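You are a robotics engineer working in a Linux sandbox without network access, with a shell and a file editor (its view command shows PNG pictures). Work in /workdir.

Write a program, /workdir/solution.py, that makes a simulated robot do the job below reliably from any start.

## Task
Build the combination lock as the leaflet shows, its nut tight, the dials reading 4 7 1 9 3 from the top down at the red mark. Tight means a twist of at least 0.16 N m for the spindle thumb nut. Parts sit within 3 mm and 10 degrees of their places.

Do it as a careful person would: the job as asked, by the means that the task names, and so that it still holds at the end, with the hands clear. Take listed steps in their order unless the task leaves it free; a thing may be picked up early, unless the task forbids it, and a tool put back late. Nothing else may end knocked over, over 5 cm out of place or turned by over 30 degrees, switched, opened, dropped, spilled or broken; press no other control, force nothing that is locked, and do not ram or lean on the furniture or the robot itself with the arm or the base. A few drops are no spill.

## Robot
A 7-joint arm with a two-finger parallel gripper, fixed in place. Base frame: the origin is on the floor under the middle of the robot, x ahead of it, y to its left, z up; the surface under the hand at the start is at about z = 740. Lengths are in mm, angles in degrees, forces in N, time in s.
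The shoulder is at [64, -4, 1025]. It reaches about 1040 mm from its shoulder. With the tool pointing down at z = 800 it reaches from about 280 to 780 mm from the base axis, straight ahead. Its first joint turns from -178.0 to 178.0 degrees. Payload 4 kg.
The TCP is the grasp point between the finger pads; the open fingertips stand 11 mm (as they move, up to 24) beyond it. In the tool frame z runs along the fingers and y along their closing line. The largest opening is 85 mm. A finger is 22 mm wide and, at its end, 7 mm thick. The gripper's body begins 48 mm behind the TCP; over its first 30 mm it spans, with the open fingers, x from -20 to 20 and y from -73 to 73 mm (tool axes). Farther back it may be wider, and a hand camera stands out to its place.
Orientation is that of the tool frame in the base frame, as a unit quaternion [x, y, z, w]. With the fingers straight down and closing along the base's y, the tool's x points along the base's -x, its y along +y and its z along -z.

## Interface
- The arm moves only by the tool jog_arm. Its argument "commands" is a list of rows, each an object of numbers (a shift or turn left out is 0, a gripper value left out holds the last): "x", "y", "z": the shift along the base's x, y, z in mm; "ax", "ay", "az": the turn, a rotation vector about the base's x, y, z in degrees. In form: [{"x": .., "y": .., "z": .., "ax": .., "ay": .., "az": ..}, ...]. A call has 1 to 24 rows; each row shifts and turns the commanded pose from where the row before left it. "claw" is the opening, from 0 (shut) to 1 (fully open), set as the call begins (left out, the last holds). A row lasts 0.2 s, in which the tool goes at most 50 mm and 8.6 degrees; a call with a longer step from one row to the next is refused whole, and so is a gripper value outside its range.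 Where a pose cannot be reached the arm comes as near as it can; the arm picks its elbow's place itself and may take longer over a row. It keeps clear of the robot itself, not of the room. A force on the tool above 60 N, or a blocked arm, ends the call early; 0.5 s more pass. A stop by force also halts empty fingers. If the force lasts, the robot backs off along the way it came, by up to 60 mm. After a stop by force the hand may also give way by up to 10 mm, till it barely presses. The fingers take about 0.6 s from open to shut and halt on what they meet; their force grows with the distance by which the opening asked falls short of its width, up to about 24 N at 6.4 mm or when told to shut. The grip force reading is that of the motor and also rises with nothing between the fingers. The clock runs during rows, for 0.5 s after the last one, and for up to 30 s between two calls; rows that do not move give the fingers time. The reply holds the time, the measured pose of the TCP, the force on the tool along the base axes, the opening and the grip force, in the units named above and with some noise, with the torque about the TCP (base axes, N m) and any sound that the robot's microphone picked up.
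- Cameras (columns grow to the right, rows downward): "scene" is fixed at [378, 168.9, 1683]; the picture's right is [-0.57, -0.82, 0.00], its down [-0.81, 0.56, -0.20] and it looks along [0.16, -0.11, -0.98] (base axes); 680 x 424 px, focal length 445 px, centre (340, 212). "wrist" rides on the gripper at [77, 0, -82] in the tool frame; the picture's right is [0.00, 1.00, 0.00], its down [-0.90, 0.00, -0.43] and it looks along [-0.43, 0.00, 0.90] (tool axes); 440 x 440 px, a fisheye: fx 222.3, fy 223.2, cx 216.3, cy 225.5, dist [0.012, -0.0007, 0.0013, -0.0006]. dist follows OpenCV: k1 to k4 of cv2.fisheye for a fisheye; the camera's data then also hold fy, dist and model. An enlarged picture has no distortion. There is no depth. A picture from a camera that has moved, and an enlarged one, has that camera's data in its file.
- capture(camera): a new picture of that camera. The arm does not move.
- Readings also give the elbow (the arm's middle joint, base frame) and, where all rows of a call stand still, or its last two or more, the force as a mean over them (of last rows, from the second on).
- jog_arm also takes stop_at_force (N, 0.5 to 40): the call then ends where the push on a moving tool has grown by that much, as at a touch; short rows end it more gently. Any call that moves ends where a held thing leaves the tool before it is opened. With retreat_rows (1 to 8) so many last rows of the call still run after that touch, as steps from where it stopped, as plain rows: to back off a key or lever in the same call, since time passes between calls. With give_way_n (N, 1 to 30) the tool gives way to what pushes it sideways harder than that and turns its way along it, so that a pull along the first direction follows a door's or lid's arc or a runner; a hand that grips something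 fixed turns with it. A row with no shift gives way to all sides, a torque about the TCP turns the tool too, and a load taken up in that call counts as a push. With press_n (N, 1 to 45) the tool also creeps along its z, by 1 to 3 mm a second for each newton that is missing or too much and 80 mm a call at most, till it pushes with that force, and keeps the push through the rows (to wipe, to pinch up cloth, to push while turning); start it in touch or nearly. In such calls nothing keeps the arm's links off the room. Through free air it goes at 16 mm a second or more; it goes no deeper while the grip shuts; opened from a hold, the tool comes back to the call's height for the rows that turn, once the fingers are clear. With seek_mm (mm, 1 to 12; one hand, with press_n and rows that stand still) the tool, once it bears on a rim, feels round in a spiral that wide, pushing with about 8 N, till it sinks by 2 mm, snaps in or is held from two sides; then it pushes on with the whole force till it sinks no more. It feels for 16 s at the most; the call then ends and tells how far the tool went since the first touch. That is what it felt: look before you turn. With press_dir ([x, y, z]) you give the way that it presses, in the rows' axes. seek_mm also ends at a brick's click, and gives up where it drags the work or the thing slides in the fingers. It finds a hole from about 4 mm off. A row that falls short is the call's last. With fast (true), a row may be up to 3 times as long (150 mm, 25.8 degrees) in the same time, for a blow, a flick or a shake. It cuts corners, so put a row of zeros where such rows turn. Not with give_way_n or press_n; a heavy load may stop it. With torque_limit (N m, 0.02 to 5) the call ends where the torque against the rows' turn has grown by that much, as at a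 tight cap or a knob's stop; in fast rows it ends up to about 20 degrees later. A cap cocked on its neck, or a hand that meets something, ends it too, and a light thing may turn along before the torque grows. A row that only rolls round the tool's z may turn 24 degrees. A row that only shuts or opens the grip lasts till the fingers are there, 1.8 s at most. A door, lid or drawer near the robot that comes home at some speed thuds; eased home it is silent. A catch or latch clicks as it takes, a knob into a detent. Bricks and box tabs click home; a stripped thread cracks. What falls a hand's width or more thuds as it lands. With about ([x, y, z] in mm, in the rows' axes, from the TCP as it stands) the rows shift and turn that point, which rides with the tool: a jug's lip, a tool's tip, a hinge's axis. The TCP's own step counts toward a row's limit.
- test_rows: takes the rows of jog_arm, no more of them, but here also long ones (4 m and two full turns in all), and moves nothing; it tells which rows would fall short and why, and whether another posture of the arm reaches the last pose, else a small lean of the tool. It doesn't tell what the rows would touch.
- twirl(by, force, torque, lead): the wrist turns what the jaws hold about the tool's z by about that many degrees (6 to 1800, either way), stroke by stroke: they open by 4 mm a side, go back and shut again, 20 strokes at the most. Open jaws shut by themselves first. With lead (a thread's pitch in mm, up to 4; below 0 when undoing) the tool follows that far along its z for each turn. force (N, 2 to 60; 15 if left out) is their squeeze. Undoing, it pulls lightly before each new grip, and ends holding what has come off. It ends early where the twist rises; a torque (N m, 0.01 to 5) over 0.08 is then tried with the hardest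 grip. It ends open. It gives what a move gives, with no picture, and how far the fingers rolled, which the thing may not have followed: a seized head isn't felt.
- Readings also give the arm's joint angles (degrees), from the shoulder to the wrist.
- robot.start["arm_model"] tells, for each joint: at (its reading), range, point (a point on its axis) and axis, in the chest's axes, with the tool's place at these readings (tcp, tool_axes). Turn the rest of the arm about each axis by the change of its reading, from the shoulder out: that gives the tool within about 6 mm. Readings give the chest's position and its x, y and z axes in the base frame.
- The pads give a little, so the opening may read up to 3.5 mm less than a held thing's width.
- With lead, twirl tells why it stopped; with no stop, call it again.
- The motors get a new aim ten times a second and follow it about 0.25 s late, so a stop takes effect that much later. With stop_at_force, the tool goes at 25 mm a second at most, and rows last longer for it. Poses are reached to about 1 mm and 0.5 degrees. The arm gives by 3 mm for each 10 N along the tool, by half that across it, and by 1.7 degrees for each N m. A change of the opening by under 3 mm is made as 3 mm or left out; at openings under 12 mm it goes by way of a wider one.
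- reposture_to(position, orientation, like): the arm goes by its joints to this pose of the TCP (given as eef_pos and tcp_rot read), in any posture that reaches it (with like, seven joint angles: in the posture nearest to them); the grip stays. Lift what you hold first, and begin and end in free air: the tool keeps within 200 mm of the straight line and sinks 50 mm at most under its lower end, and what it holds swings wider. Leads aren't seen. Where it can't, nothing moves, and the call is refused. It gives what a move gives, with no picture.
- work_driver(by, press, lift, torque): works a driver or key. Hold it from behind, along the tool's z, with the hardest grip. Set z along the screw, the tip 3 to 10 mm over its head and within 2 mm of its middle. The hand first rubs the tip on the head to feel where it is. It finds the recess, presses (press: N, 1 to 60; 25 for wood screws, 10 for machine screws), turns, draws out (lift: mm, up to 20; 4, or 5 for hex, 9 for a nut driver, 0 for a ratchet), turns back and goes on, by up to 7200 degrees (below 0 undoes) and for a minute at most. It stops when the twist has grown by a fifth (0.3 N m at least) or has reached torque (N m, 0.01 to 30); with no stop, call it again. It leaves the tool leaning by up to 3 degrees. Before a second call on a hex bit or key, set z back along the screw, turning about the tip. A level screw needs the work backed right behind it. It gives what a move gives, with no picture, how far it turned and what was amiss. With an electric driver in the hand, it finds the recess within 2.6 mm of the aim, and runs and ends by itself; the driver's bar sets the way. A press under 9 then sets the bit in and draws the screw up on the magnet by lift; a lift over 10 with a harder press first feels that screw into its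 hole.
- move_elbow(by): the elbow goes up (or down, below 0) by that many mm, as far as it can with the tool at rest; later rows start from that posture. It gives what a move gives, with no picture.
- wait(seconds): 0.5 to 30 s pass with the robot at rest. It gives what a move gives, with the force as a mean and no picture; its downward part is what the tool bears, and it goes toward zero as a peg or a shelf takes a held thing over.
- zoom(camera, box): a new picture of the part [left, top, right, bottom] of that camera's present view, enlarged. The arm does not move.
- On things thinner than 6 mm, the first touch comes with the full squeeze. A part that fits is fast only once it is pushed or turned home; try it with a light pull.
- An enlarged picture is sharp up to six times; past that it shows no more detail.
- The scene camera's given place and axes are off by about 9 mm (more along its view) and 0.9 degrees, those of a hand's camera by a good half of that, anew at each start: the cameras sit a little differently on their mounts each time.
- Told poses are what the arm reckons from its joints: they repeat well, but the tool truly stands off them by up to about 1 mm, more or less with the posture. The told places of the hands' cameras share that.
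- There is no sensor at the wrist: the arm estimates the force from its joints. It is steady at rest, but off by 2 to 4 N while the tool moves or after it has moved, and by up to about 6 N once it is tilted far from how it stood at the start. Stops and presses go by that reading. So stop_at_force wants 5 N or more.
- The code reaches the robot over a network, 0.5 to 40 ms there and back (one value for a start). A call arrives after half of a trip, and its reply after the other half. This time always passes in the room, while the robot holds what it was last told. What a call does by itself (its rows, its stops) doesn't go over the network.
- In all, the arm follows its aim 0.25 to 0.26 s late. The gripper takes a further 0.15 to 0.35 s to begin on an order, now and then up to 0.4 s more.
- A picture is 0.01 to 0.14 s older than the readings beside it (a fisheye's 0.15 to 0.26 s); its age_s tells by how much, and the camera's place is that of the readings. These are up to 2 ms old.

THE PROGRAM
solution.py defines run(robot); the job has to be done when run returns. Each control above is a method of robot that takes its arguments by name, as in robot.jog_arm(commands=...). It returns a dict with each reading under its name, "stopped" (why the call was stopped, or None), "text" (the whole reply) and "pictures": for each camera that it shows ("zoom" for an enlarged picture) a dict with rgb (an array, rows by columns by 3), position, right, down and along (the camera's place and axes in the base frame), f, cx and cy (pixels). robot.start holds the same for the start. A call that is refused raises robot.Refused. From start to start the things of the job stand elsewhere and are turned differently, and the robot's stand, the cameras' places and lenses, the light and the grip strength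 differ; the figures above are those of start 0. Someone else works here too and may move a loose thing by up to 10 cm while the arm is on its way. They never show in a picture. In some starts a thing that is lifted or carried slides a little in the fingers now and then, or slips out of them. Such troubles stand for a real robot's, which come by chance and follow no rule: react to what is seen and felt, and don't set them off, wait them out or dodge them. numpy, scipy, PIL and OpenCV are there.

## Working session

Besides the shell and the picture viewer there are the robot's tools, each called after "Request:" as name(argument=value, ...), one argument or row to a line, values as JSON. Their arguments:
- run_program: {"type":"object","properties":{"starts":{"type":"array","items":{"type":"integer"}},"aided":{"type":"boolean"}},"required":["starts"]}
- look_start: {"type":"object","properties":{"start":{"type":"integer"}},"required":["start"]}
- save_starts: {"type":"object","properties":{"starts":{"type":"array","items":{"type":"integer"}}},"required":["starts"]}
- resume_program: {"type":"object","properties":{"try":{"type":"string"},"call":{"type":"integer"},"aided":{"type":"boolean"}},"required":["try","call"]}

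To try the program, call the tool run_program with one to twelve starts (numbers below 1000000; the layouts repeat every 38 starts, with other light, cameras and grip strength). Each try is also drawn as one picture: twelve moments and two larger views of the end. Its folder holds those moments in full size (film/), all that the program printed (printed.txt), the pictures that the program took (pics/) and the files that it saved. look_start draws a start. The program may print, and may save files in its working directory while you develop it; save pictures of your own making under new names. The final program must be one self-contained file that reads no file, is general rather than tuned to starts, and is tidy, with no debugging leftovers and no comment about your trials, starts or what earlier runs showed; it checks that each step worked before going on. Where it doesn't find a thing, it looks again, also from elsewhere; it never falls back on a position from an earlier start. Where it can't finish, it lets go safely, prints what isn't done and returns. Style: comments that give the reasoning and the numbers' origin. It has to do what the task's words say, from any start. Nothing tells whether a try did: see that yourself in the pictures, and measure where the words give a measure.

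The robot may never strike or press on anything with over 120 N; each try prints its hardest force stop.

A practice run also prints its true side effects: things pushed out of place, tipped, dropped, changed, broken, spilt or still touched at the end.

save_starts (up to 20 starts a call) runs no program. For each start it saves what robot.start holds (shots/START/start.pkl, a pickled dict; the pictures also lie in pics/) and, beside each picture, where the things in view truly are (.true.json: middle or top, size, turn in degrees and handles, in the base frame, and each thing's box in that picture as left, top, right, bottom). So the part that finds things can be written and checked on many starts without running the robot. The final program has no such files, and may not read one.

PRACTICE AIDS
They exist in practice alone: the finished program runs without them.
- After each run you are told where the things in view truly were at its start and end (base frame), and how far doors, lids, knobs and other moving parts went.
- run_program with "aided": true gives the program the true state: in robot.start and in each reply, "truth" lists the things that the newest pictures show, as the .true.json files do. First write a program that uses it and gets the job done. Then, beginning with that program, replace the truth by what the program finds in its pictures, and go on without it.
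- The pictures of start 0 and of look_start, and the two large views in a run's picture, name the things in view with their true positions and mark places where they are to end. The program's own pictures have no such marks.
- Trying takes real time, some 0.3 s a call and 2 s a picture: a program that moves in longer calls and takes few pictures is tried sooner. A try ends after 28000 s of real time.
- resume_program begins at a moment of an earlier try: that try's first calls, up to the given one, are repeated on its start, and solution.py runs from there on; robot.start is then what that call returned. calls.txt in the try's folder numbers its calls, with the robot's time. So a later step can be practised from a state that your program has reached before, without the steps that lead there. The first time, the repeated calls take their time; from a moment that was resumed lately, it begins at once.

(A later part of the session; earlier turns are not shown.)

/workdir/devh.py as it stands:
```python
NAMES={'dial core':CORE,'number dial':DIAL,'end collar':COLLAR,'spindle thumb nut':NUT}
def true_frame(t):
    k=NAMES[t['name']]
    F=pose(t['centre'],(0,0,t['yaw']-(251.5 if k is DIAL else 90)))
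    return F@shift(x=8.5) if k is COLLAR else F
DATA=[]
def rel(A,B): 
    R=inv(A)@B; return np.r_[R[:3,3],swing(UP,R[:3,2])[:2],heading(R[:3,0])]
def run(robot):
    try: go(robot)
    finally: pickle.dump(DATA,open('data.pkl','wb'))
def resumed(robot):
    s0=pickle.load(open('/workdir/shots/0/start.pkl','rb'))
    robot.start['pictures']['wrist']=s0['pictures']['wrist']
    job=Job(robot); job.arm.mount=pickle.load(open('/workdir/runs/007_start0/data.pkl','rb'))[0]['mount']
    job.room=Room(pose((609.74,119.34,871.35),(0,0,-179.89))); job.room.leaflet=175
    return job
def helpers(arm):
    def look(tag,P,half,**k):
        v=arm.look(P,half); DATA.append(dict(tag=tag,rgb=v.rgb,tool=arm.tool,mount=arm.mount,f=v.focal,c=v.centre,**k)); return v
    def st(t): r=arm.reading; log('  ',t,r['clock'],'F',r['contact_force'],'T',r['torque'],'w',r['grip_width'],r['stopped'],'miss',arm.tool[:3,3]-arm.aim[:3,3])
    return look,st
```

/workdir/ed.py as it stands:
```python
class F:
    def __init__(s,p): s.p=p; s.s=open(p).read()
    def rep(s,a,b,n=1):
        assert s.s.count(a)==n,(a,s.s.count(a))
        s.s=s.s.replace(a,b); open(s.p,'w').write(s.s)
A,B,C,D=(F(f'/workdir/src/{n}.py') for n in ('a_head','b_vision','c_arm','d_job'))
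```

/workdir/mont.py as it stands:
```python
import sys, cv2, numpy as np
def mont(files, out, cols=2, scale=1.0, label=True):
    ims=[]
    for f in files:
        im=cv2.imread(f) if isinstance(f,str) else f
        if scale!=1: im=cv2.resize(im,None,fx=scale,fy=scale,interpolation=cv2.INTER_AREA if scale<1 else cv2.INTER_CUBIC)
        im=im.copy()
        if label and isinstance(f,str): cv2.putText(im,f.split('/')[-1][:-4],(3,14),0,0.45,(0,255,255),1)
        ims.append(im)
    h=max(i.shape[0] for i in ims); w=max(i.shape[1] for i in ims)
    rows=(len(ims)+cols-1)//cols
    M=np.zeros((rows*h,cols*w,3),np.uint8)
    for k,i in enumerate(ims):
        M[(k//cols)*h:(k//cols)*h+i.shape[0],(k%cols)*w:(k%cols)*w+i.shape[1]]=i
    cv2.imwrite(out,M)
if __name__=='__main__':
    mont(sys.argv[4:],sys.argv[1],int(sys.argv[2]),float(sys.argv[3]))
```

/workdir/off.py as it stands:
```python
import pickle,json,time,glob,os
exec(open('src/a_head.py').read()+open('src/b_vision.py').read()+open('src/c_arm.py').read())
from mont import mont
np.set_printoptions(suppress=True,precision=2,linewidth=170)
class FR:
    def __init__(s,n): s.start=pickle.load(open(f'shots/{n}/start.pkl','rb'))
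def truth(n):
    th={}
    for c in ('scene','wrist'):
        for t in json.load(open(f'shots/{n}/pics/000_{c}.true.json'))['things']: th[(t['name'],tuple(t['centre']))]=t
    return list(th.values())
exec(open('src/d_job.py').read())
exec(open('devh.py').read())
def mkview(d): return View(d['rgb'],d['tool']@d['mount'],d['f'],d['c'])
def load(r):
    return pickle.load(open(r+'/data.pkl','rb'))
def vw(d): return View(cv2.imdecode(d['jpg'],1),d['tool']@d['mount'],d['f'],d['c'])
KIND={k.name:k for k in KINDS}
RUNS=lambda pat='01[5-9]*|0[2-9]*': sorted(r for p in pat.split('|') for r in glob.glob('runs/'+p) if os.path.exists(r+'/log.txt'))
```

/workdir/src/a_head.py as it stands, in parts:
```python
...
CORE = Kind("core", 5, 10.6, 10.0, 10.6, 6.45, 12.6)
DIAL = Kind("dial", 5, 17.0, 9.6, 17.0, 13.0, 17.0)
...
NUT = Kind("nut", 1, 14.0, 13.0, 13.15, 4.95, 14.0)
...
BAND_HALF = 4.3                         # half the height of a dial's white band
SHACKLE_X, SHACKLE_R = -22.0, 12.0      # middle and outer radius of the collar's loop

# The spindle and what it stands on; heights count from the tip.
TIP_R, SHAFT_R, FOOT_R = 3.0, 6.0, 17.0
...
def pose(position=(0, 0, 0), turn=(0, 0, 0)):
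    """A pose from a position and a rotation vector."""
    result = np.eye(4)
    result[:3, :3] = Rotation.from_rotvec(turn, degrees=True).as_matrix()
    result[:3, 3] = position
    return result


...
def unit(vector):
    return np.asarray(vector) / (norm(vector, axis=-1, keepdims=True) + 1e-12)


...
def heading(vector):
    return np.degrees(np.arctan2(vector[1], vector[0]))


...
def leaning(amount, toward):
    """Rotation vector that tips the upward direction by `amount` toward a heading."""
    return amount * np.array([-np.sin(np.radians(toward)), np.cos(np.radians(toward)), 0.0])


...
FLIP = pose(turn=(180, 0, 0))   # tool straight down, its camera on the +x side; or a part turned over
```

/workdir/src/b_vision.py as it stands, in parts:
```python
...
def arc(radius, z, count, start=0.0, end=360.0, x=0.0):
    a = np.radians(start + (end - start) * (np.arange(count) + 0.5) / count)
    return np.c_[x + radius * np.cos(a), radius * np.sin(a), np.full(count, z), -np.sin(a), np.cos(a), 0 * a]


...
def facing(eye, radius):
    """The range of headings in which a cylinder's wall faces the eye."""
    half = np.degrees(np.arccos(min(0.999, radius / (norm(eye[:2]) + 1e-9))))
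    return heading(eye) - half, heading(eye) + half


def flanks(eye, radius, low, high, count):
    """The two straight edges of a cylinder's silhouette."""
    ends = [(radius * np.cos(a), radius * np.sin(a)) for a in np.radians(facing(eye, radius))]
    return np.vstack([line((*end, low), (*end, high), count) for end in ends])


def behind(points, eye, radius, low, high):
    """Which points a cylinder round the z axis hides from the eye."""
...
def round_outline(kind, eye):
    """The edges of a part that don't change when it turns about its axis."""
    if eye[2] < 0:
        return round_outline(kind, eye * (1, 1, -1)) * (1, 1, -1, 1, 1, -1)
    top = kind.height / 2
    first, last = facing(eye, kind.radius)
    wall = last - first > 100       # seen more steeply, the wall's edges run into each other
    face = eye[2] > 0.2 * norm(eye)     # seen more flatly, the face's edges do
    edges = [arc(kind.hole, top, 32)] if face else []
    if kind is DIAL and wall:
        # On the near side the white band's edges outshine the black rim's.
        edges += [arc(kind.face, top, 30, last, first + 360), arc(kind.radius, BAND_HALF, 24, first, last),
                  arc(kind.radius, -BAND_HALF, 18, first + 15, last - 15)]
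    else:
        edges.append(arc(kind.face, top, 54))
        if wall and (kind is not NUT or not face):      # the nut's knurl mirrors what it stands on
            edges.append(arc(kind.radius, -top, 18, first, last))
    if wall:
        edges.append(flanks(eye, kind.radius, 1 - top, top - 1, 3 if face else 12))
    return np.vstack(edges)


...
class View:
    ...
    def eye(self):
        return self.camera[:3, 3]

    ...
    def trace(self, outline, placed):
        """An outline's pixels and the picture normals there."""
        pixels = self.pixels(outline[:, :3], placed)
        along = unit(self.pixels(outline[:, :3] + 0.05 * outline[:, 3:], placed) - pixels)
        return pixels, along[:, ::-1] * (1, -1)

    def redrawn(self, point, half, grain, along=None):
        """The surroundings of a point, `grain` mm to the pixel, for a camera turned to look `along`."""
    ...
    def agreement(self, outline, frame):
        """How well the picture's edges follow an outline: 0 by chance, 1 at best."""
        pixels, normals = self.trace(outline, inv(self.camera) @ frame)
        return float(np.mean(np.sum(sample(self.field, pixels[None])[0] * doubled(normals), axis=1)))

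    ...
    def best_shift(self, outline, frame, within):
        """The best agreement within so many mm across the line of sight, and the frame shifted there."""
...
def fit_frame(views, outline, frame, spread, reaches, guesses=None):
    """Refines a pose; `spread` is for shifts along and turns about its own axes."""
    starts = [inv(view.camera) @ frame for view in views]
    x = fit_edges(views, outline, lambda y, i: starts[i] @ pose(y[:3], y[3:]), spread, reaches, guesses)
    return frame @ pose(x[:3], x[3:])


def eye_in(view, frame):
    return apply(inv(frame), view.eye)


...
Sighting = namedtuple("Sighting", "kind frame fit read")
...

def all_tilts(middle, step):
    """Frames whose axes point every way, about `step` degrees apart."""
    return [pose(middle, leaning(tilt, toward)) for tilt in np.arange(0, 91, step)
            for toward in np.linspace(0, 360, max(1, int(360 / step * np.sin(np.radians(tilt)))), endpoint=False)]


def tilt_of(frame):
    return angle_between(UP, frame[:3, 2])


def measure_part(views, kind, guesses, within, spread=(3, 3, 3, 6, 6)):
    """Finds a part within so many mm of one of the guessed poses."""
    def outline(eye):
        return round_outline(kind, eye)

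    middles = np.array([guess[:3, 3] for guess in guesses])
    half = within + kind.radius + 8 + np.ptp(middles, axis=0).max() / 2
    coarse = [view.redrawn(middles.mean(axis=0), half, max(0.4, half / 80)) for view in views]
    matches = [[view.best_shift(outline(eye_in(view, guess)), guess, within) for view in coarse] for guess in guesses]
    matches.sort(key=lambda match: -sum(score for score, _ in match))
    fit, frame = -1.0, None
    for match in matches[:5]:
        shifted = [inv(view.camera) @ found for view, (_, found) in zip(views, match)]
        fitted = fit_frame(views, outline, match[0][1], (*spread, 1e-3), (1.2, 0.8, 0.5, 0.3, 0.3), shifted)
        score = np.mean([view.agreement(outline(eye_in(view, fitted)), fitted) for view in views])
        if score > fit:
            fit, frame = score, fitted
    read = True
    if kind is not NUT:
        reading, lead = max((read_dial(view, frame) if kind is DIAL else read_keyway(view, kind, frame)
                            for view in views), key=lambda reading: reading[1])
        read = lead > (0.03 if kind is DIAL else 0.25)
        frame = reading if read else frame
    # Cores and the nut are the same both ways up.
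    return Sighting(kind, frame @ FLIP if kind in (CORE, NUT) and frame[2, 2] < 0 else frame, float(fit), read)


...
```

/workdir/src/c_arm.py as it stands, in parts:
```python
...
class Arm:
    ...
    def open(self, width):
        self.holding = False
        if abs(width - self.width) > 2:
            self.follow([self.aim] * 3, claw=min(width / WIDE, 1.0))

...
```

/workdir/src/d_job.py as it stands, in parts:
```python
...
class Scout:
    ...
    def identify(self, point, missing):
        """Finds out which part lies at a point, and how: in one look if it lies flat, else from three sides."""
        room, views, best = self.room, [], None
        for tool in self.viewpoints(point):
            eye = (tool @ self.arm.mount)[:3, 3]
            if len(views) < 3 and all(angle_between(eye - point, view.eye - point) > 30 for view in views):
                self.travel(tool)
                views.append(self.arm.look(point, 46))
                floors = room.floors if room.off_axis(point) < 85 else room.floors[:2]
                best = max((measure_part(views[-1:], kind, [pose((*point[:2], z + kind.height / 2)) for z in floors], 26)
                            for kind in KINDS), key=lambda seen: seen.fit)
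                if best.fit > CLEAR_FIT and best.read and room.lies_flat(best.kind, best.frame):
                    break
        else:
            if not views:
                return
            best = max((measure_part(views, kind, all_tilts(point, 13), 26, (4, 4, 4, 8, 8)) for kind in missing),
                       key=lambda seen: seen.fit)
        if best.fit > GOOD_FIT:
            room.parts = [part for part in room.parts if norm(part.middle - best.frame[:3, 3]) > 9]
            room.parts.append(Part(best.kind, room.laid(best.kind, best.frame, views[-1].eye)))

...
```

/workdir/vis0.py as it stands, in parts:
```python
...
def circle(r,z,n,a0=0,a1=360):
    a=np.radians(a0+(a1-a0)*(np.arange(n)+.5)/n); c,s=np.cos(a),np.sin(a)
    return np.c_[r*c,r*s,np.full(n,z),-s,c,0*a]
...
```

View /tmp/a.png

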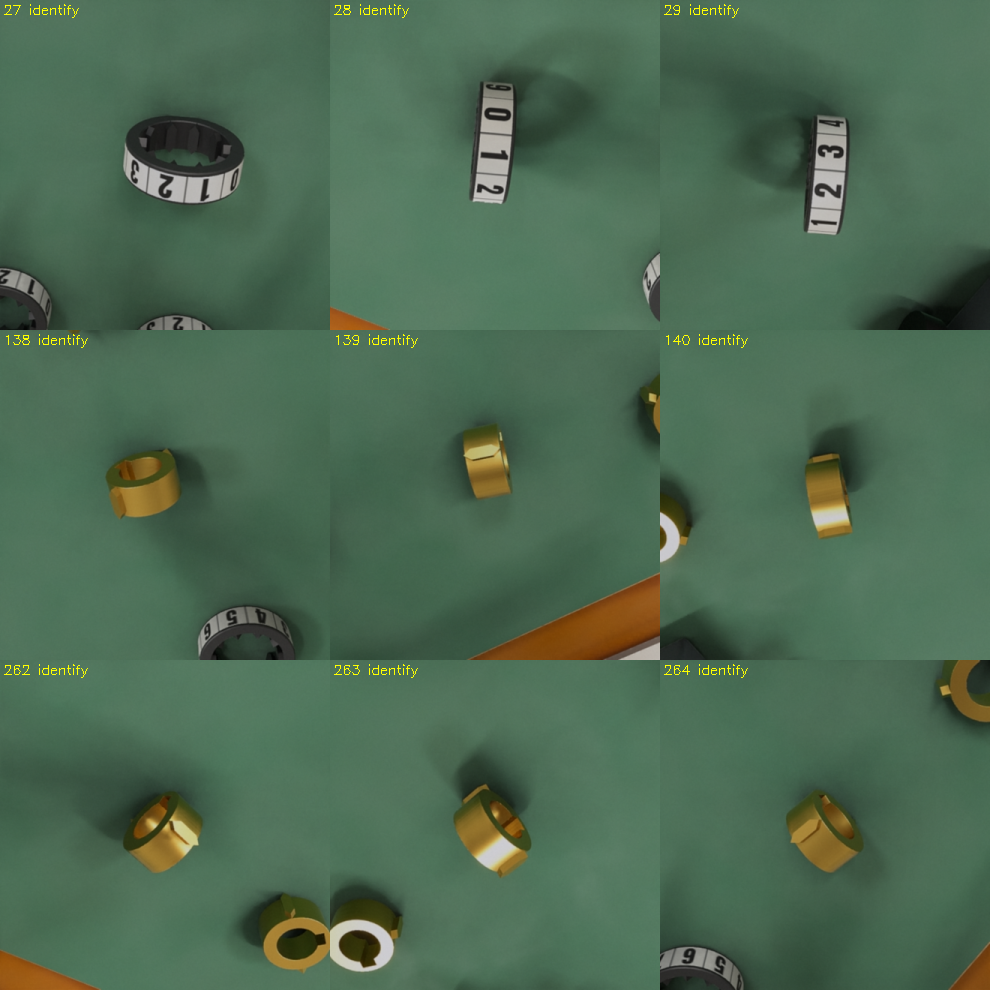

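```bash
cd /workdir && cat > t13.py <<'E'
exec(open('off.py').read())
for r in RUNS('019*|020*'):
    D=load(r)
    for i,d in enumerate(D[:-1]):
        for c in d['calls']:
            if len(c['views'])>1 and d['P'][2]>757 :
                print(r,c['views'],c['kind'],'P',d['P'].round(),'->',c['frame'][:3,3].round(1),'tilt %.0f'%tilt_of(c['frame']),'fit %.2f'%c['fit'],c['read'],'t',d['t'])
E
python t13.py
```

```text
runs/019_start0 [42, 43, 44] collar P [510.  29. 768.] -> [532.   32.  771.9] tilt 153 fit 0.20 False t 283.5
runs/019_start11 [40, 41, 42] collar P [560. -50. 804.] -> [568.4 -61.9 809. ] tilt 64 fit 0.18 True t 292.5
runs/019_start7 [36, 37, 38] collar P [610. -50. 792.] -> [601.3 -65.4 782.7] tilt 101 fit 0.15 False t 269.6
runs/020_start0 [27, 28, 29] dial P [555. -16. 768.] -> [559.2 -11.2 767.5] tilt 96 fit 0.62 True t 149.2
runs/020_start0 [34, 35, 36] dial P [510. -16. 768.] -> [505.8 -14.1 768.8] tilt 79 fit 0.39 True t 270.1
runs/020_start0 [130, 131, 132] collar P [510.  29. 768.] -> [535.7  39.1 767.9] tilt 90 fit 0.77 True t 793.7
runs/020_start0 [138, 139, 140] core P [690. -16. 768.] -> [684.  -13.1 760.4] tilt 85 fit 0.56 False t 871.4
runs/020_start0 [226, 227, 228] nut P [509. 344. 768.] -> [506.8 342.5 744. ] tilt 14 fit 0.31 True t 1344.0
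runs/020_start11 [28, 29, 30] dial P [695.  85. 768.] -> [700.5  83.6 764.5] tilt 88 fit 0.40 True t 153.8
runs/020_start13 [28, 29, 30] dial P [645.  85. 768.] -> [651.5  85.1 765.4] tilt 93 fit 0.65 True t 137.4
runs/020_start13 [34, 35, 36] dial P [645.  85. 768.] -> [650.6  84.8 766.3] tilt 86 fit 0.63 True t 229.3
runs/020_start13 [44, 45, 46] collar P [510. 310. 768.] -> [514.5 313.9 767.9] tilt 90 fit 0.88 True t 347.7
runs/020_start13 [50, 51, 52] collar P [510. 310. 768.] -> [515.1 314.9 767.7] tilt 89 fit 0.75 True t 436.0
runs/020_start13 [57, 58, 59] core P [600. 355. 768.] -> [599.5 358.2 761.2] tilt 80 fit 0.48 True t 541.0
runs/020_start13 [86, 87, 88] nut P [511. -50. 768.] -> [512.4 -51.  764.6] tilt 76 fit 0.31 True t 709.4
runs/020_start7 [30, 31, 32] dial P [700.  85. 768.] -> [705.7  83.9 766.7] tilt 95 fit 0.59 True t 172.3
runs/020_start7 [142, 143, 144] collar P [655.  85. 768.] -> [682.   90.9 767.3] tilt 90 fit 0.74 True t 858.3
runs/020_start7 [250, 251, 252] collar P [655. -50. 768.] -> [683.3 -46.6 765.8] tilt 59 fit 0.15 False t 1509.4
runs/020_start7 [265, 266, 267] core P [655.  85. 768.] -> [642.6  88.8 745.7] tilt 25 fit 0.38 True t 1635.1
runs/020_start7 [269, 270, 271] nut P [610. 130. 768.] -> [614.5 118.7 746.1] tilt 27 fit 0.28 True t 1690.4
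```

```bash
cd /workdir && python - <<'E'
exec(open('off.py').read())
ims=[]
for r,idx in (('020_start0',[226,227,228]),('020_start13',[86,87,88]),('020_start7',[269,270,271]),('020_start7',[250,251,252]),('020_start7',[265,266,267])):
    D=load('runs/'+r)
    ims.append(np.vstack([cv2.resize(cv2.imdecode(D[i]['jpg'],1)[...,::-1],(250,250),interpolation=cv2.INTER_AREA) for i in idx]))
cv2.imwrite('/tmp/a.png',np.hstack(ims))
E
```

```text
(no output)
```

View /tmp/a.png

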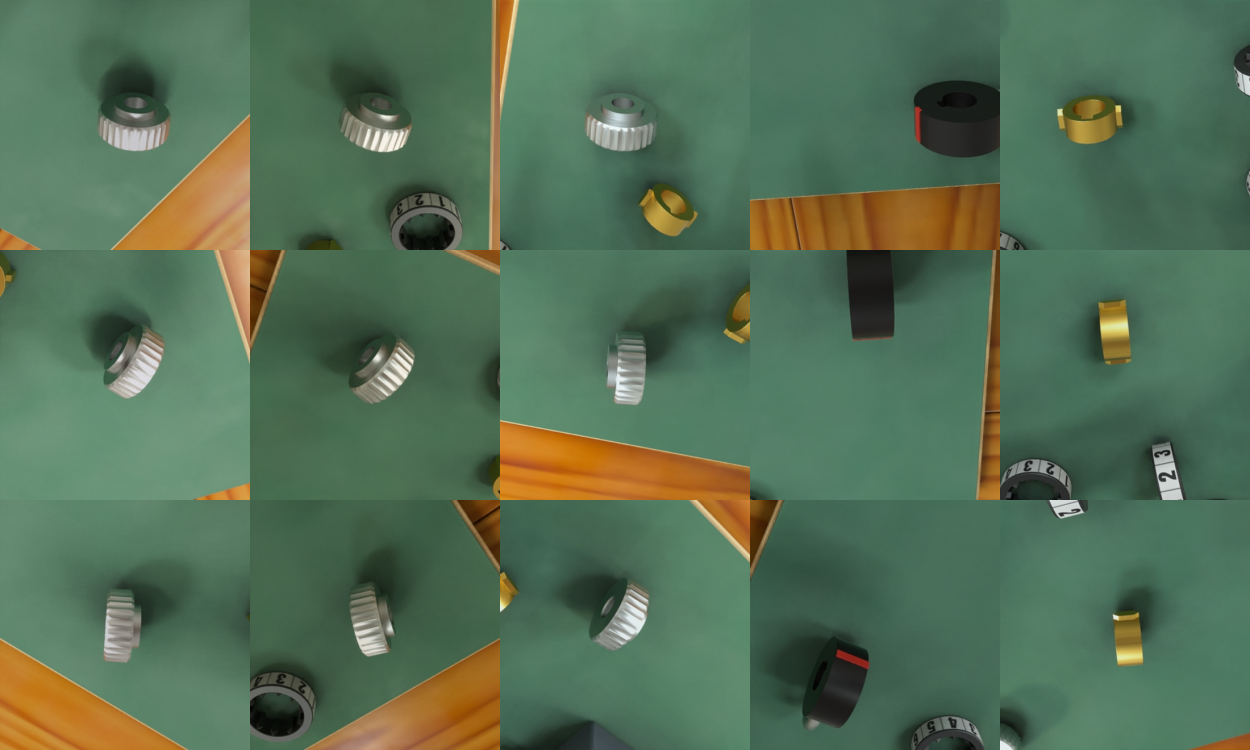

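```bash
cd /workdir && cat > t14.py <<'E'
exec(open('off.py').read())
from scipy.optimize import minimize
def nut_outline(eye,kb=-2.5,rh=8.5,rf=7.8):
    top=6.5; first,last=facing(eye,14); E=[]
    low=eye[2]<kb
    face=abs(eye[2])>0.2*norm(eye)
    if eye[2]>top:
        E+=[arc(13.15,top,54),arc(13.6,kb,20,first,last)]
    else:
        E+=[arc(13.6,top,24,first,last)]
        ring=arc(13.3,kb,48) if low else arc(13.6,kb,24,first,last)
        if low: ring=ring[~behind(ring*(1,1,-1,1,1,1),eye*(1,1,-1),rh,-kb+0.01,top)]
        E.append(ring)
        E.append(arc(rf,-top,30) if face else arc(rh,-top,16,*facing(eye,rh)))
        if face: E.append(arc(4.95,-top,24))
        E.append(flanks(eye,rh,-top+.5,kb-.5,3))
    E.append(flanks(eye,14,kb+.7,top-.7,6))
    return np.vstack(E)
def draw(v,ol,F,S=400,P=None,half=22):
    z=v.redrawn(F[:3,3],half,2*half/S); im=np.ascontiguousarray(z.rgb[...,::-1])
    px,_=z.trace(ol,inv(z.camera)@F)
    for p in px: cv2.circle(im,(int(p[0]*8-4),int(p[1]*8-4)),8,(0,0,255),-1,shift=3)
    return cv2.resize(im,(S,S))
if __name__=='__main__':
  rows=[]
  for r,idx in (('020_start0',[226,227,228]),('020_start13',[86,87,88]),('020_start7',[269,270,271])):
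    D=load('runs/'+r); V=[vw(D[i]) for i in idx]; P=D[idx[0]]['P'].copy(); P[2]=764
    gs=[pose(P,leaning(90,t)) for t in range(0,360,10)]
    co=[v.redrawn(P,45,.5) for v in V]
    M=[[c.best_shift(nut_outline(eye_in(c,g)),g,15) for c in co] for g in gs]
    m=max(M,key=lambda m:sum(s for s,_ in m))
    F=fit_frame(V,nut_outline,m[0][1],(4,4,4,8,8,1e-3),(1.2,.8,.5,.3,.3),[inv(v.camera)@f for v,(_,f) in zip(V,m)])
    def sc(x): return -np.mean([v.agreement(nut_outline(eye_in(v,F),*x),F) for v in V])
    print(r,F[:3,3],tilt_of(F),[v.agreement(nut_outline(eye_in(v,F)),F) for v in V])
    rows.append(np.hstack([draw(v,nut_outline(eye_in(v,F)),F) for v in V]))
  cv2.imwrite('/tmp/a.png',np.vstack(rows))
E
python t14.py
```

```text
020_start0 [506.05 341.85 764.78] 89.40093503199083 [0.6406780419037875, 0.6465884972030627, 0.43093525019983403]
020_start13 [511.35 -46.41 764.88] 90.40492472384446 [0.6615430079885987, 0.6411198991913104, 0.37106910796671044]
020_start7 [610.14 129.35 764.65] 90.53282111292408 [0.5395794256254549, 0.5224818262771181, 0.6190856596063269]
```

View /tmp/a.png

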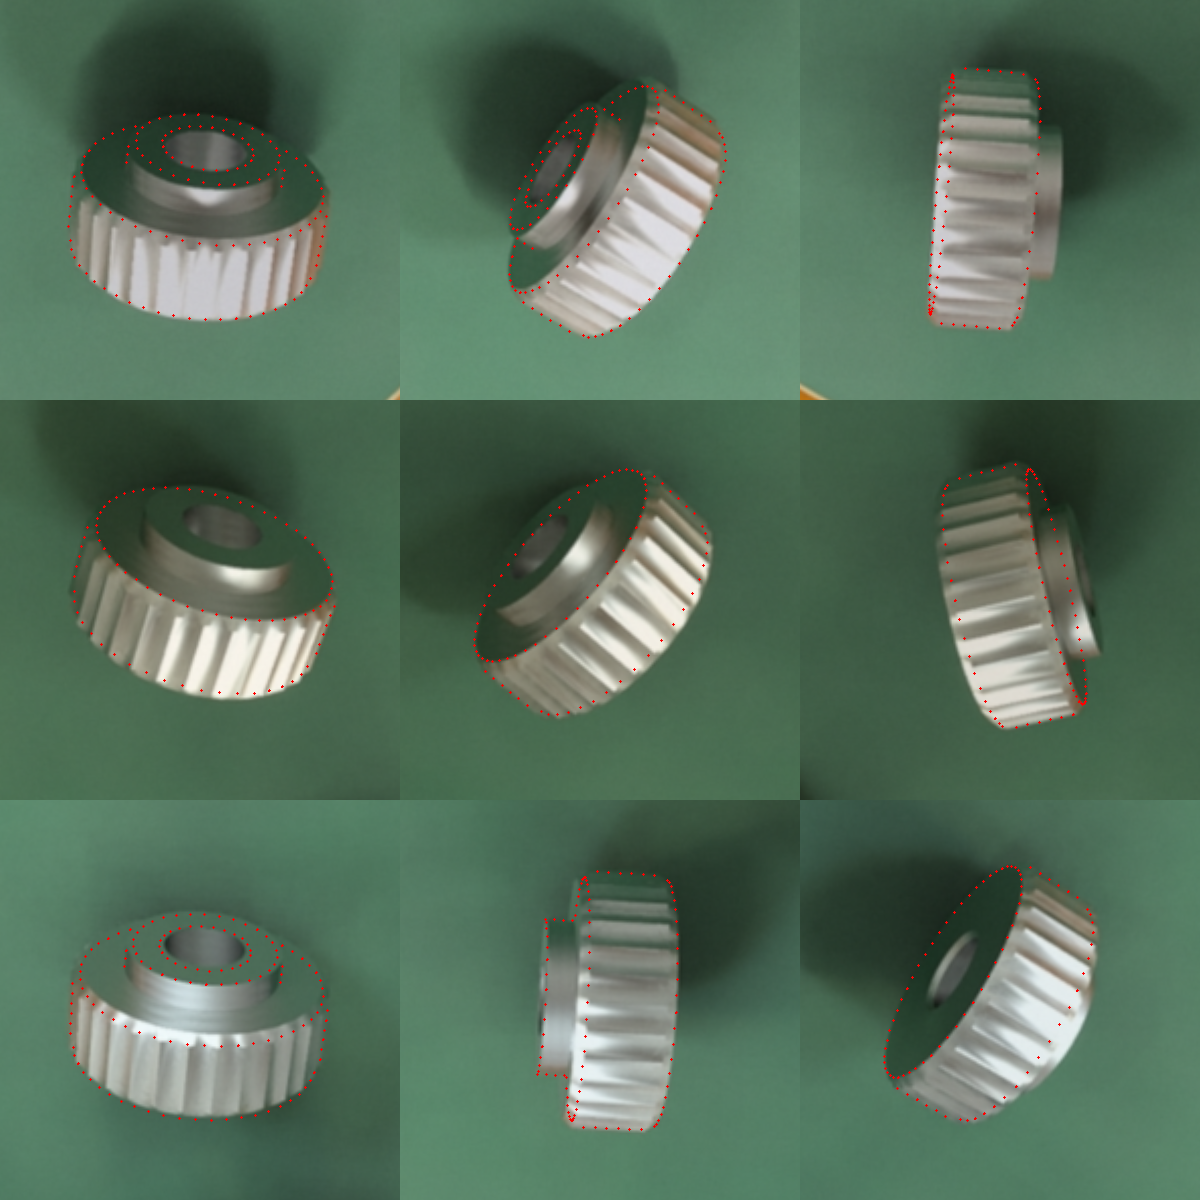

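```bash
cd /workdir && cat > t14b.py <<'E'
exec(open('t14.py').read().split("if __name__")[0])
def parts(eye,x):
    kb,rh,rhole,rface,rk,rtop=x
    top=6.5; first,last=facing(eye,14); E={}
    face=abs(eye[2])>0.2*norm(eye)
    if eye[2]>0:
        E['top']=arc(13.15,top,54); E['low']=arc(rk,kb,20,first,last)
    else:
        E['far']=arc(rtop,top,24,first,last)
        ring=arc(rface,kb,48); E['ring']=ring[~behind(ring*(1,1,-1,1,1,1),eye*(1,1,-1),rh,-kb+0.01,top)]
        E['hub']=arc(rh,-top,30)
        if face: E['hole']=arc(rhole,-top,24)
    E['hf']=flanks(eye,rh,-top+.5,kb-.5,3)
    E['fl']=flanks(eye,14,kb+.7,top-.7,6)
    return E
S=[]
x0=np.array([-3.5,8,4.2,13.15,13.6,13.6])
for r,idx in (('020_start0',[226,227,228]),('020_start13',[86,87,88]),('020_start7',[269,270,271])):
    D=load('runs/'+r); V=[vw(D[i]) for i in idx]; P=D[idx[0]]['P'].copy(); P[2]=764
    ol=lambda e: np.vstack(list(parts(e,x0).values()))
    gs=[pose(P,leaning(90,t)) for t in range(0,360,10)]
    co=[v.redrawn(P,45,.5) for v in V]
    M=[[c.best_shift(ol(eye_in(c,g)),g,15) for c in co] for g in gs]
    M.sort(key=lambda m:-sum(s for s,_ in m))
    res=[]
    for m in M[:6]:
        F=fit_frame(V,ol,m[0][1],(4,4,4,8,8,1e-3),(1.2,.8,.5,.3,.3),[inv(v.camera)@f for v,(_,f) in zip(V,m)])
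        res.append((np.mean([v.agreement(ol(eye_in(v,F)),F) for v in V]),F))
    print([round(s,2) for s,_ in res],[round(heading(F[:3,2])) for _,F in res])
    F=max(res,key=lambda r:r[0])[1]; S.append((V,F)); print(F[:3,3],tilt_of(F))
def tot(x): return -np.mean([v.agreement(np.vstack(list(parts(eye_in(v,F),x).values())),F) for V,F in S for v in V])
x=x0.copy()
for it in range(2):
  for k in range(6):
    c=x[k]+np.arange(-1,1.01,.1); s=[tot(np.r_[x[:k],a,x[k+1:]]) for a in c]; x[k]=c[np.argmin(s)]
print(x,tot(x),tot(x0))
for V,F in S:
    for v in V: print({k:round(v.agreement(e,F),2) for k,e in parts(eye_in(v,F),x).items()}, round(np.degrees(np.arcsin(unit(eye_in(v,F))[2]))))
# ordinary views of the nut: does the knurl's lower edge help?
out=[]
for r in RUNS('018*'):
    D=load(r)
    for d in D[:-1]:
        for c in d['calls']:
            if c['kind']=='nut' and c['fit']>.6 and len(c['views'])==1:
                v=vw(d); F=c['frame']; E=parts(eye_in(v,F),x)
                out.append((d['tag'],c['fit'],*[v.agreement(E[k],F) for k in ('top','low','fl')],v.agreement(flanks(eye_in(v,F),14,-5.5,5.5,3),F)))
for t in set(o[0] for o in out): print(t,len([o for o in out if o[0]==t]),np.mean([o[1:] for o in out if o[0]==t],0))
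E
python t14b.py; python -c "import numpy; print(numpy.__version__)"
```

```text
[np.float64(0.74), np.float64(0.67), np.float64(0.75), np.float64(0.14), np.float64(0.18), np.float64(0.2)] [124, -56, 124, -49, -134, 27]
[505.77 342.24 764.12] 90.38129738886485
[np.float64(0.71), np.float64(0.75), np.float64(0.7), np.float64(0.74), np.float64(0.43), np.float64(0.51)] [-111, 68, -112, 68, 73, -109]
[510.22 -49.27 764.86] 89.95695737587556
[np.float64(0.76), np.float64(0.57), np.float64(0.75), np.float64(0.19), np.float64(0.28), np.float64(0.75)] [-81, 99, -81, 91, 106, -81]
[610.16 129.36 764.38] 90.26158388086496
[-3.5   8.1   4.7  12.95 13.6  13.7 ] -0.7800159449894359 -0.7517278223012813
{'far': 0.93, 'ring': 0.85, 'hub': 0.8, 'hole': 0.94, 'hf': -0.01, 'fl': 0.84} -31
{'far': 0.93, 'ring': 0.84, 'hub': 0.77, 'hole': 0.63, 'hf': 0.5, 'fl': 0.75} -18
{'top': 0.65, 'low': 0.78, 'hf': 0.57, 'fl': 0.77} 2
{'far': 0.83, 'ring': 0.9, 'hub': 0.75, 'hole': 0.81, 'hf': 0.25, 'fl': 0.82} -29
{'far': 0.91, 'ring': 0.9, 'hub': 0.68, 'hole': 0.8, 'hf': 0.23, 'fl': 0.84} -21
{'far': 0.81, 'ring': 0.75, 'hub': 0.66, 'hf': 0.87, 'fl': 0.86} -7
{'far': 0.9, 'ring': 0.78, 'hub': 0.83, 'hole': 0.89, 'hf': 0.21, 'fl': 0.74} -30
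{'far': 0.9, 'ring': 0.68, 'hub': 0.68, 'hf': 0.89, 'fl': 0.8} -5
{'top': 0.89, 'low': 0.66, 'hf': 0.94, 'fl': 0.57} 18
pick 13 [0.89 0.93 0.42 0.73 0.73]
identify 20 [0.76 0.88 0.44 0.5  0.47]
inspect 72 [0.76 0.78 0.61 0.82 0.7 ]
put_on 12 [0.84 0.85 0.51 0.86 0.87]
2.3.5
```

```bash
cd /workdir && python - <<'E'
exec(open('ed.py').read())
A.rep('''SHACKLE_X, SHACKLE_R = -22.0, 12.0      # middle and outer radius of the collar's loop
''','''SHACKLE_X, SHACKLE_R = -22.0, 12.0      # middle and outer radius of the collar's loop
HUB_R, HUB_HEIGHT = 8.0, 3.0            # the hub on the nut's underside
''')
B.rep('''    if eye[2] < 0:
        return round_outline(kind, eye * (1, 1, -1)) * (1, 1, -1, 1, 1, -1)
    top = kind.height / 2
    first, last = facing(eye, kind.radius)
    wall = last - first > 100       # seen more steeply, the wall's edges run into each other
    face = eye[2] > 0.2 * norm(eye)     # seen more flatly, the face's edges do
    edges = [arc(kind.hole, top, 32)] if face else []
    if kind is DIAL and wall:
        # On the near side the white band's edges outshine the black rim's.
        edges += [arc(kind.face, top, 30, last, first + 360), arc(kind.radius, BAND_HALF, 24, first, last),
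                  arc(kind.radius, -BAND_HALF, 18, first + 15, last - 15)]
    else:
        edges.append(arc(kind.face, top, 54))
        if wall and (kind is not NUT or not face):      # the nut's knurl mirrors what it stands on
            edges.append(arc(kind.radius, -top, 18, first, last))
    if wall:
        edges.append(flanks(eye, kind.radius, 1 - top, top - 1, 3 if face else 12))
    return np.vstack(edges)
''','''    side = np.copysign(1, eye[2])       # seen from below, the part is drawn upside down and then mirrored
    eye, end = eye * (1, 1, side), kind.height / 2
    low, top = -end, end                # of the wall
    first, last = facing(eye, kind.radius)
    wall = last - first > 100           # seen more steeply, the wall's edges run into each other
    face = eye[2] > 0.2 * norm(eye)     # seen more flatly, the face's edges do
    edges = [arc(kind.hole, end, 32)] if face else []
    if kind is NUT:
        low, top = (low + HUB_HEIGHT, top) if side > 0 else (low, top - HUB_HEIGHT)
        edges += [arc(HUB_R, end, 30)] if side < 0 else []
        edges += [] if face else [flanks(eye, HUB_R, -side * end, side * (HUB_HEIGHT - end), 5)]
    if kind is DIAL and wall:
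        # On the near side the white band's edges outshine the black rim's.
        edges += [arc(kind.face, top, 30, last, first + 360), arc(kind.radius, BAND_HALF, 24, first, last),
                  arc(kind.radius, -BAND_HALF, 18, first + 15, last - 15)]
    else:
        rim = arc(kind.face, top, 54)
        edges.append(rim[~behind(rim, eye, HUB_R, top, end)] if top < end else rim)
        if wall and (kind is not NUT or not face):      # the nut's knurl mirrors what it stands on
            edges.append(arc((kind.radius + kind.face) / 2, low, 18, first, last))
    if wall:
        edges.append(flanks(eye, kind.radius, low + 1, top - 1, 3 if face else 12))
    return np.vstack(edges) * (1, 1, side, 1, 1, side)
''')
B.rep('''def all_tilts(middle, step):
    """Frames whose axes point every way, about `step` degrees apart."""
    return [pose(middle, leaning(tilt, toward)) for tilt in np.arange(0, 91, step)
            for toward in np.linspace(0, 360, max(1, int(360 / step * np.sin(np.radians(tilt)))), endpoint=False)]
''','''def all_tilts(middle):
    """Frames whose axes point every way but down, some 13 degrees apart; level ones lie twice as close."""
    rings = [(tilt, max(1, int(28 * np.sin(np.radians(tilt))))) for tilt in range(0, 79, 13)] + [(90, 56)]
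    return [pose(middle, leaning(tilt, 360 * k / count)) for tilt, count in rings for k in range(count)]


def both_ways(kind, frames):
    """The frames, and for the nut, whose outline tells its sides apart, the same turned over."""
    return frames + [frame @ FLIP for frame in frames if kind is NUT]
''')
B.rep('''    # Cores and the nut are the same both ways up.
    return Sighting(kind, frame @ FLIP if kind in (CORE, NUT) and frame[2, 2] < 0 else frame, float(fit), read)''',
'''    if kind is CORE and frame[2, 2] < 0:    # it is the same both ways up
        frame = frame @ FLIP
    return Sighting(kind, frame, float(fit), read)''')
D.rep('''[pose((*point[:2], z + kind.height / 2)) for z in floors], 26)''','''both_ways(kind, [pose((*point[:2], z + kind.height / 2)) for z in floors]), 26)''')
D.rep('all_tilts(point, 13)','both_ways(kind, all_tilts(point))')
E
cat > t15.py <<'E'
exec(open('off.py').read())
from multiprocessing import Pool
def job(a):
    r,i,ci=a; D=load(r); d=D[i]; c=d['calls'][ci]; V=[vw(D[k]) for k in c['views']]; kind=KIND[c['kind']]
    t=time.process_time()
    s=measure_part(V,kind,both_ways(kind,all_tilts(d['P'])),26,(4,4,4,8,8))
    return f"{r} {c['views']} {c['kind']} old {c['frame'][:3,3].round(1)} {tilt_of(c['frame']):.0f} {c['fit']:.2f} new {s.frame[:3,3].round(1)} tilt {tilt_of(s.frame):.1f} ax {heading(s.frame[:3,2]):.0f} fit {s.fit:.2f} {s.read} {time.process_time()-t:.1f}s"
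J=[]
for r in RUNS('018*|020*'):
    D=load(r)
    for i,d in enumerate(D[:-1]):
        for ci,c in enumerate(d['calls']):
            if len(c['views'])>1 and (d['P'][2]>757 or c['fit']>.4 or r[5:8]=='018'): J.append((r,i,ci))
print(len(J),os.cpu_count())
cv2.setNumThreads(1)
with Pool(os.cpu_count()) as p:
    for l in p.map(job,J):
        if float(l.split('fit ')[1].split()[0])>.45: print(l)
E
python t15.py
```

```text
76 2
runs/018_start1 [16, 17, 18] dial old [494.1 238.9 755. ] 22 0.48 new [494.1 238.9 755. ] tilt 21.5 ax 179 fit 0.48 False 1.6s
runs/018_start1 [16, 17, 18] collar old [495.  239.  752.8] 21 0.86 new [495.  239.  752.8] tilt 20.8 ax 180 fit 0.86 True 1.7s
runs/018_start15 [22, 23, 24] dial old [506.  109.4 754.2] 44 0.83 new [506.  109.5 754. ] tilt 44.4 ax 180 fit 0.82 True 1.7s
runs/020_start0 [27, 28, 29] dial old [559.2 -11.2 767.5] 96 0.62 new [559.7 -12.7 767.5] tilt 90.0 ax -67 fit 0.88 True 1.7s
runs/020_start0 [34, 35, 36] dial old [505.8 -14.1 768.8] 79 0.39 new [505.3 -17.3 766.9] tilt 89.8 ax 97 fit 0.86 True 1.7s
runs/020_start0 [130, 131, 132] collar old [535.7  39.1 767.9] 90 0.77 new [535.7  39.1 767.9] tilt 89.6 ax -68 fit 0.76 True 1.8s
runs/020_start0 [134, 135, 136] dial old [504.5 -16.4 767.1] 89 0.68 new [504.8 -17.  766.4] tilt 90.5 ax 102 fit 0.79 True 1.7s
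runs/020_start0 [138, 139, 140] core old [684.  -13.1 760.4] 85 0.56 new [684.1 -14.  761.1] tilt 89.7 ax -108 fit 0.77 True 1.7s
runs/020_start0 [144, 145, 146] core old [685.5  -8.9 753.1] 32 0.42 new [684.4 -13.8 761. ] tilt 89.6 ax -108 fit 0.80 True 1.6s
runs/020_start0 [226, 227, 228] nut old [506.8 342.5 744. ] 14 0.31 new [505.7 342.2 764. ] tilt 90.2 ax 124 fit 0.74 True 3.3s
runs/020_start0 [262, 263, 264] core old [684.5 -14.1 761.4] 90 0.82 new [684.5 -14.1 761.4] tilt 89.6 ax -107 fit 0.82 True 1.7s
runs/020_start11 [28, 29, 30] dial old [700.5  83.6 764.5] 88 0.40 new [700.3  85.1 765.9] tilt 90.3 ax -97 fit 0.86 True 1.7s
runs/020_start13 [28, 29, 30] dial old [651.5  85.1 765.4] 93 0.65 new [651.   85.5 767. ] tilt 90.5 ax -84 fit 0.85 True 1.6s
runs/020_start13 [34, 35, 36] dial old [650.6  84.8 766.3] 86 0.63 new [650.8  84.4 767.2] tilt 90.0 ax 84 fit 0.87 True 1.7s
runs/020_start13 [44, 45, 46] collar old [514.5 313.9 767.9] 90 0.88 new [514.5 313.8 767.9] tilt 89.6 ax 120 fit 0.88 True 1.8s
runs/020_start13 [50, 51, 52] collar old [515.1 314.9 767.7] 89 0.75 new [515.  315.  767.6] tilt 90.3 ax -60 fit 0.79 True 1.8s
runs/020_start13 [57, 58, 59] core old [599.5 358.2 761.2] 80 0.48 new [600.4 356.9 761.2] tilt 89.9 ax -54 fit 0.83 True 1.7s
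runs/020_start13 [79, 80, 81] core old [600.1 356.9 761.3] 90 0.86 new [600.1 356.9 761.3] tilt 89.6 ax -54 fit 0.87 True 1.7s
runs/020_start13 [86, 87, 88] nut old [512.4 -51.  764.6] 76 0.31 new [510.3 -49.3 764.9] tilt 89.8 ax 69 fit 0.77 True 3.4s
runs/020_start13 [113, 114, 115] nut old [746.8 210.2 743.3] 15 0.47 new [746.8 210.2 743.3] tilt 14.7 ax -11 fit 0.47 True 3.4s
runs/020_start13 [151, 152] nut old [639.7 266.  771.2] 77 0.51 new [639.7 266.1 771.5] tilt 103.4 ax 90 fit 0.47 True 2.4s
runs/020_start7 [30, 31, 32] dial old [705.7  83.9 766.7] 95 0.59 new [705.5  82.8 766.8] tilt 90.0 ax -91 fit 0.87 True 1.8s
runs/020_start7 [34, 35, 36] dial old [704.8  83.3 764.4] 85 0.43 new [705.6  82.8 766.6] tilt 89.8 ax -91 fit 0.86 True 1.8s
runs/020_start7 [142, 143, 144] collar old [682.   90.9 767.3] 90 0.74 new [682.   90.9 767.3] tilt 90.1 ax -78 fit 0.73 True 1.9s
runs/020_start7 [246, 247, 248] dial old [717.3  83.6 766.2] 87 0.63 new [717.3  84.  766.8] tilt 89.9 ax -97 fit 0.83 True 1.8s
runs/020_start7 [259, 260, 261] collar old [687.3 -50.9 767.5] 90 0.85 new [687.3 -50.9 767.5] tilt 89.8 ax 89 fit 0.85 True 1.9s
runs/020_start7 [265, 266, 267] core old [642.6  88.8 745.7] 25 0.38 new [642.6  87.1 761.6] tilt 89.6 ax 74 fit 0.78 True 1.7s
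runs/020_start7 [269, 270, 271] nut old [614.5 118.7 746.1] 27 0.28 new [610.2 129.3 764.6] tilt 90.2 ax -81 fit 0.77 True 3.5s
```

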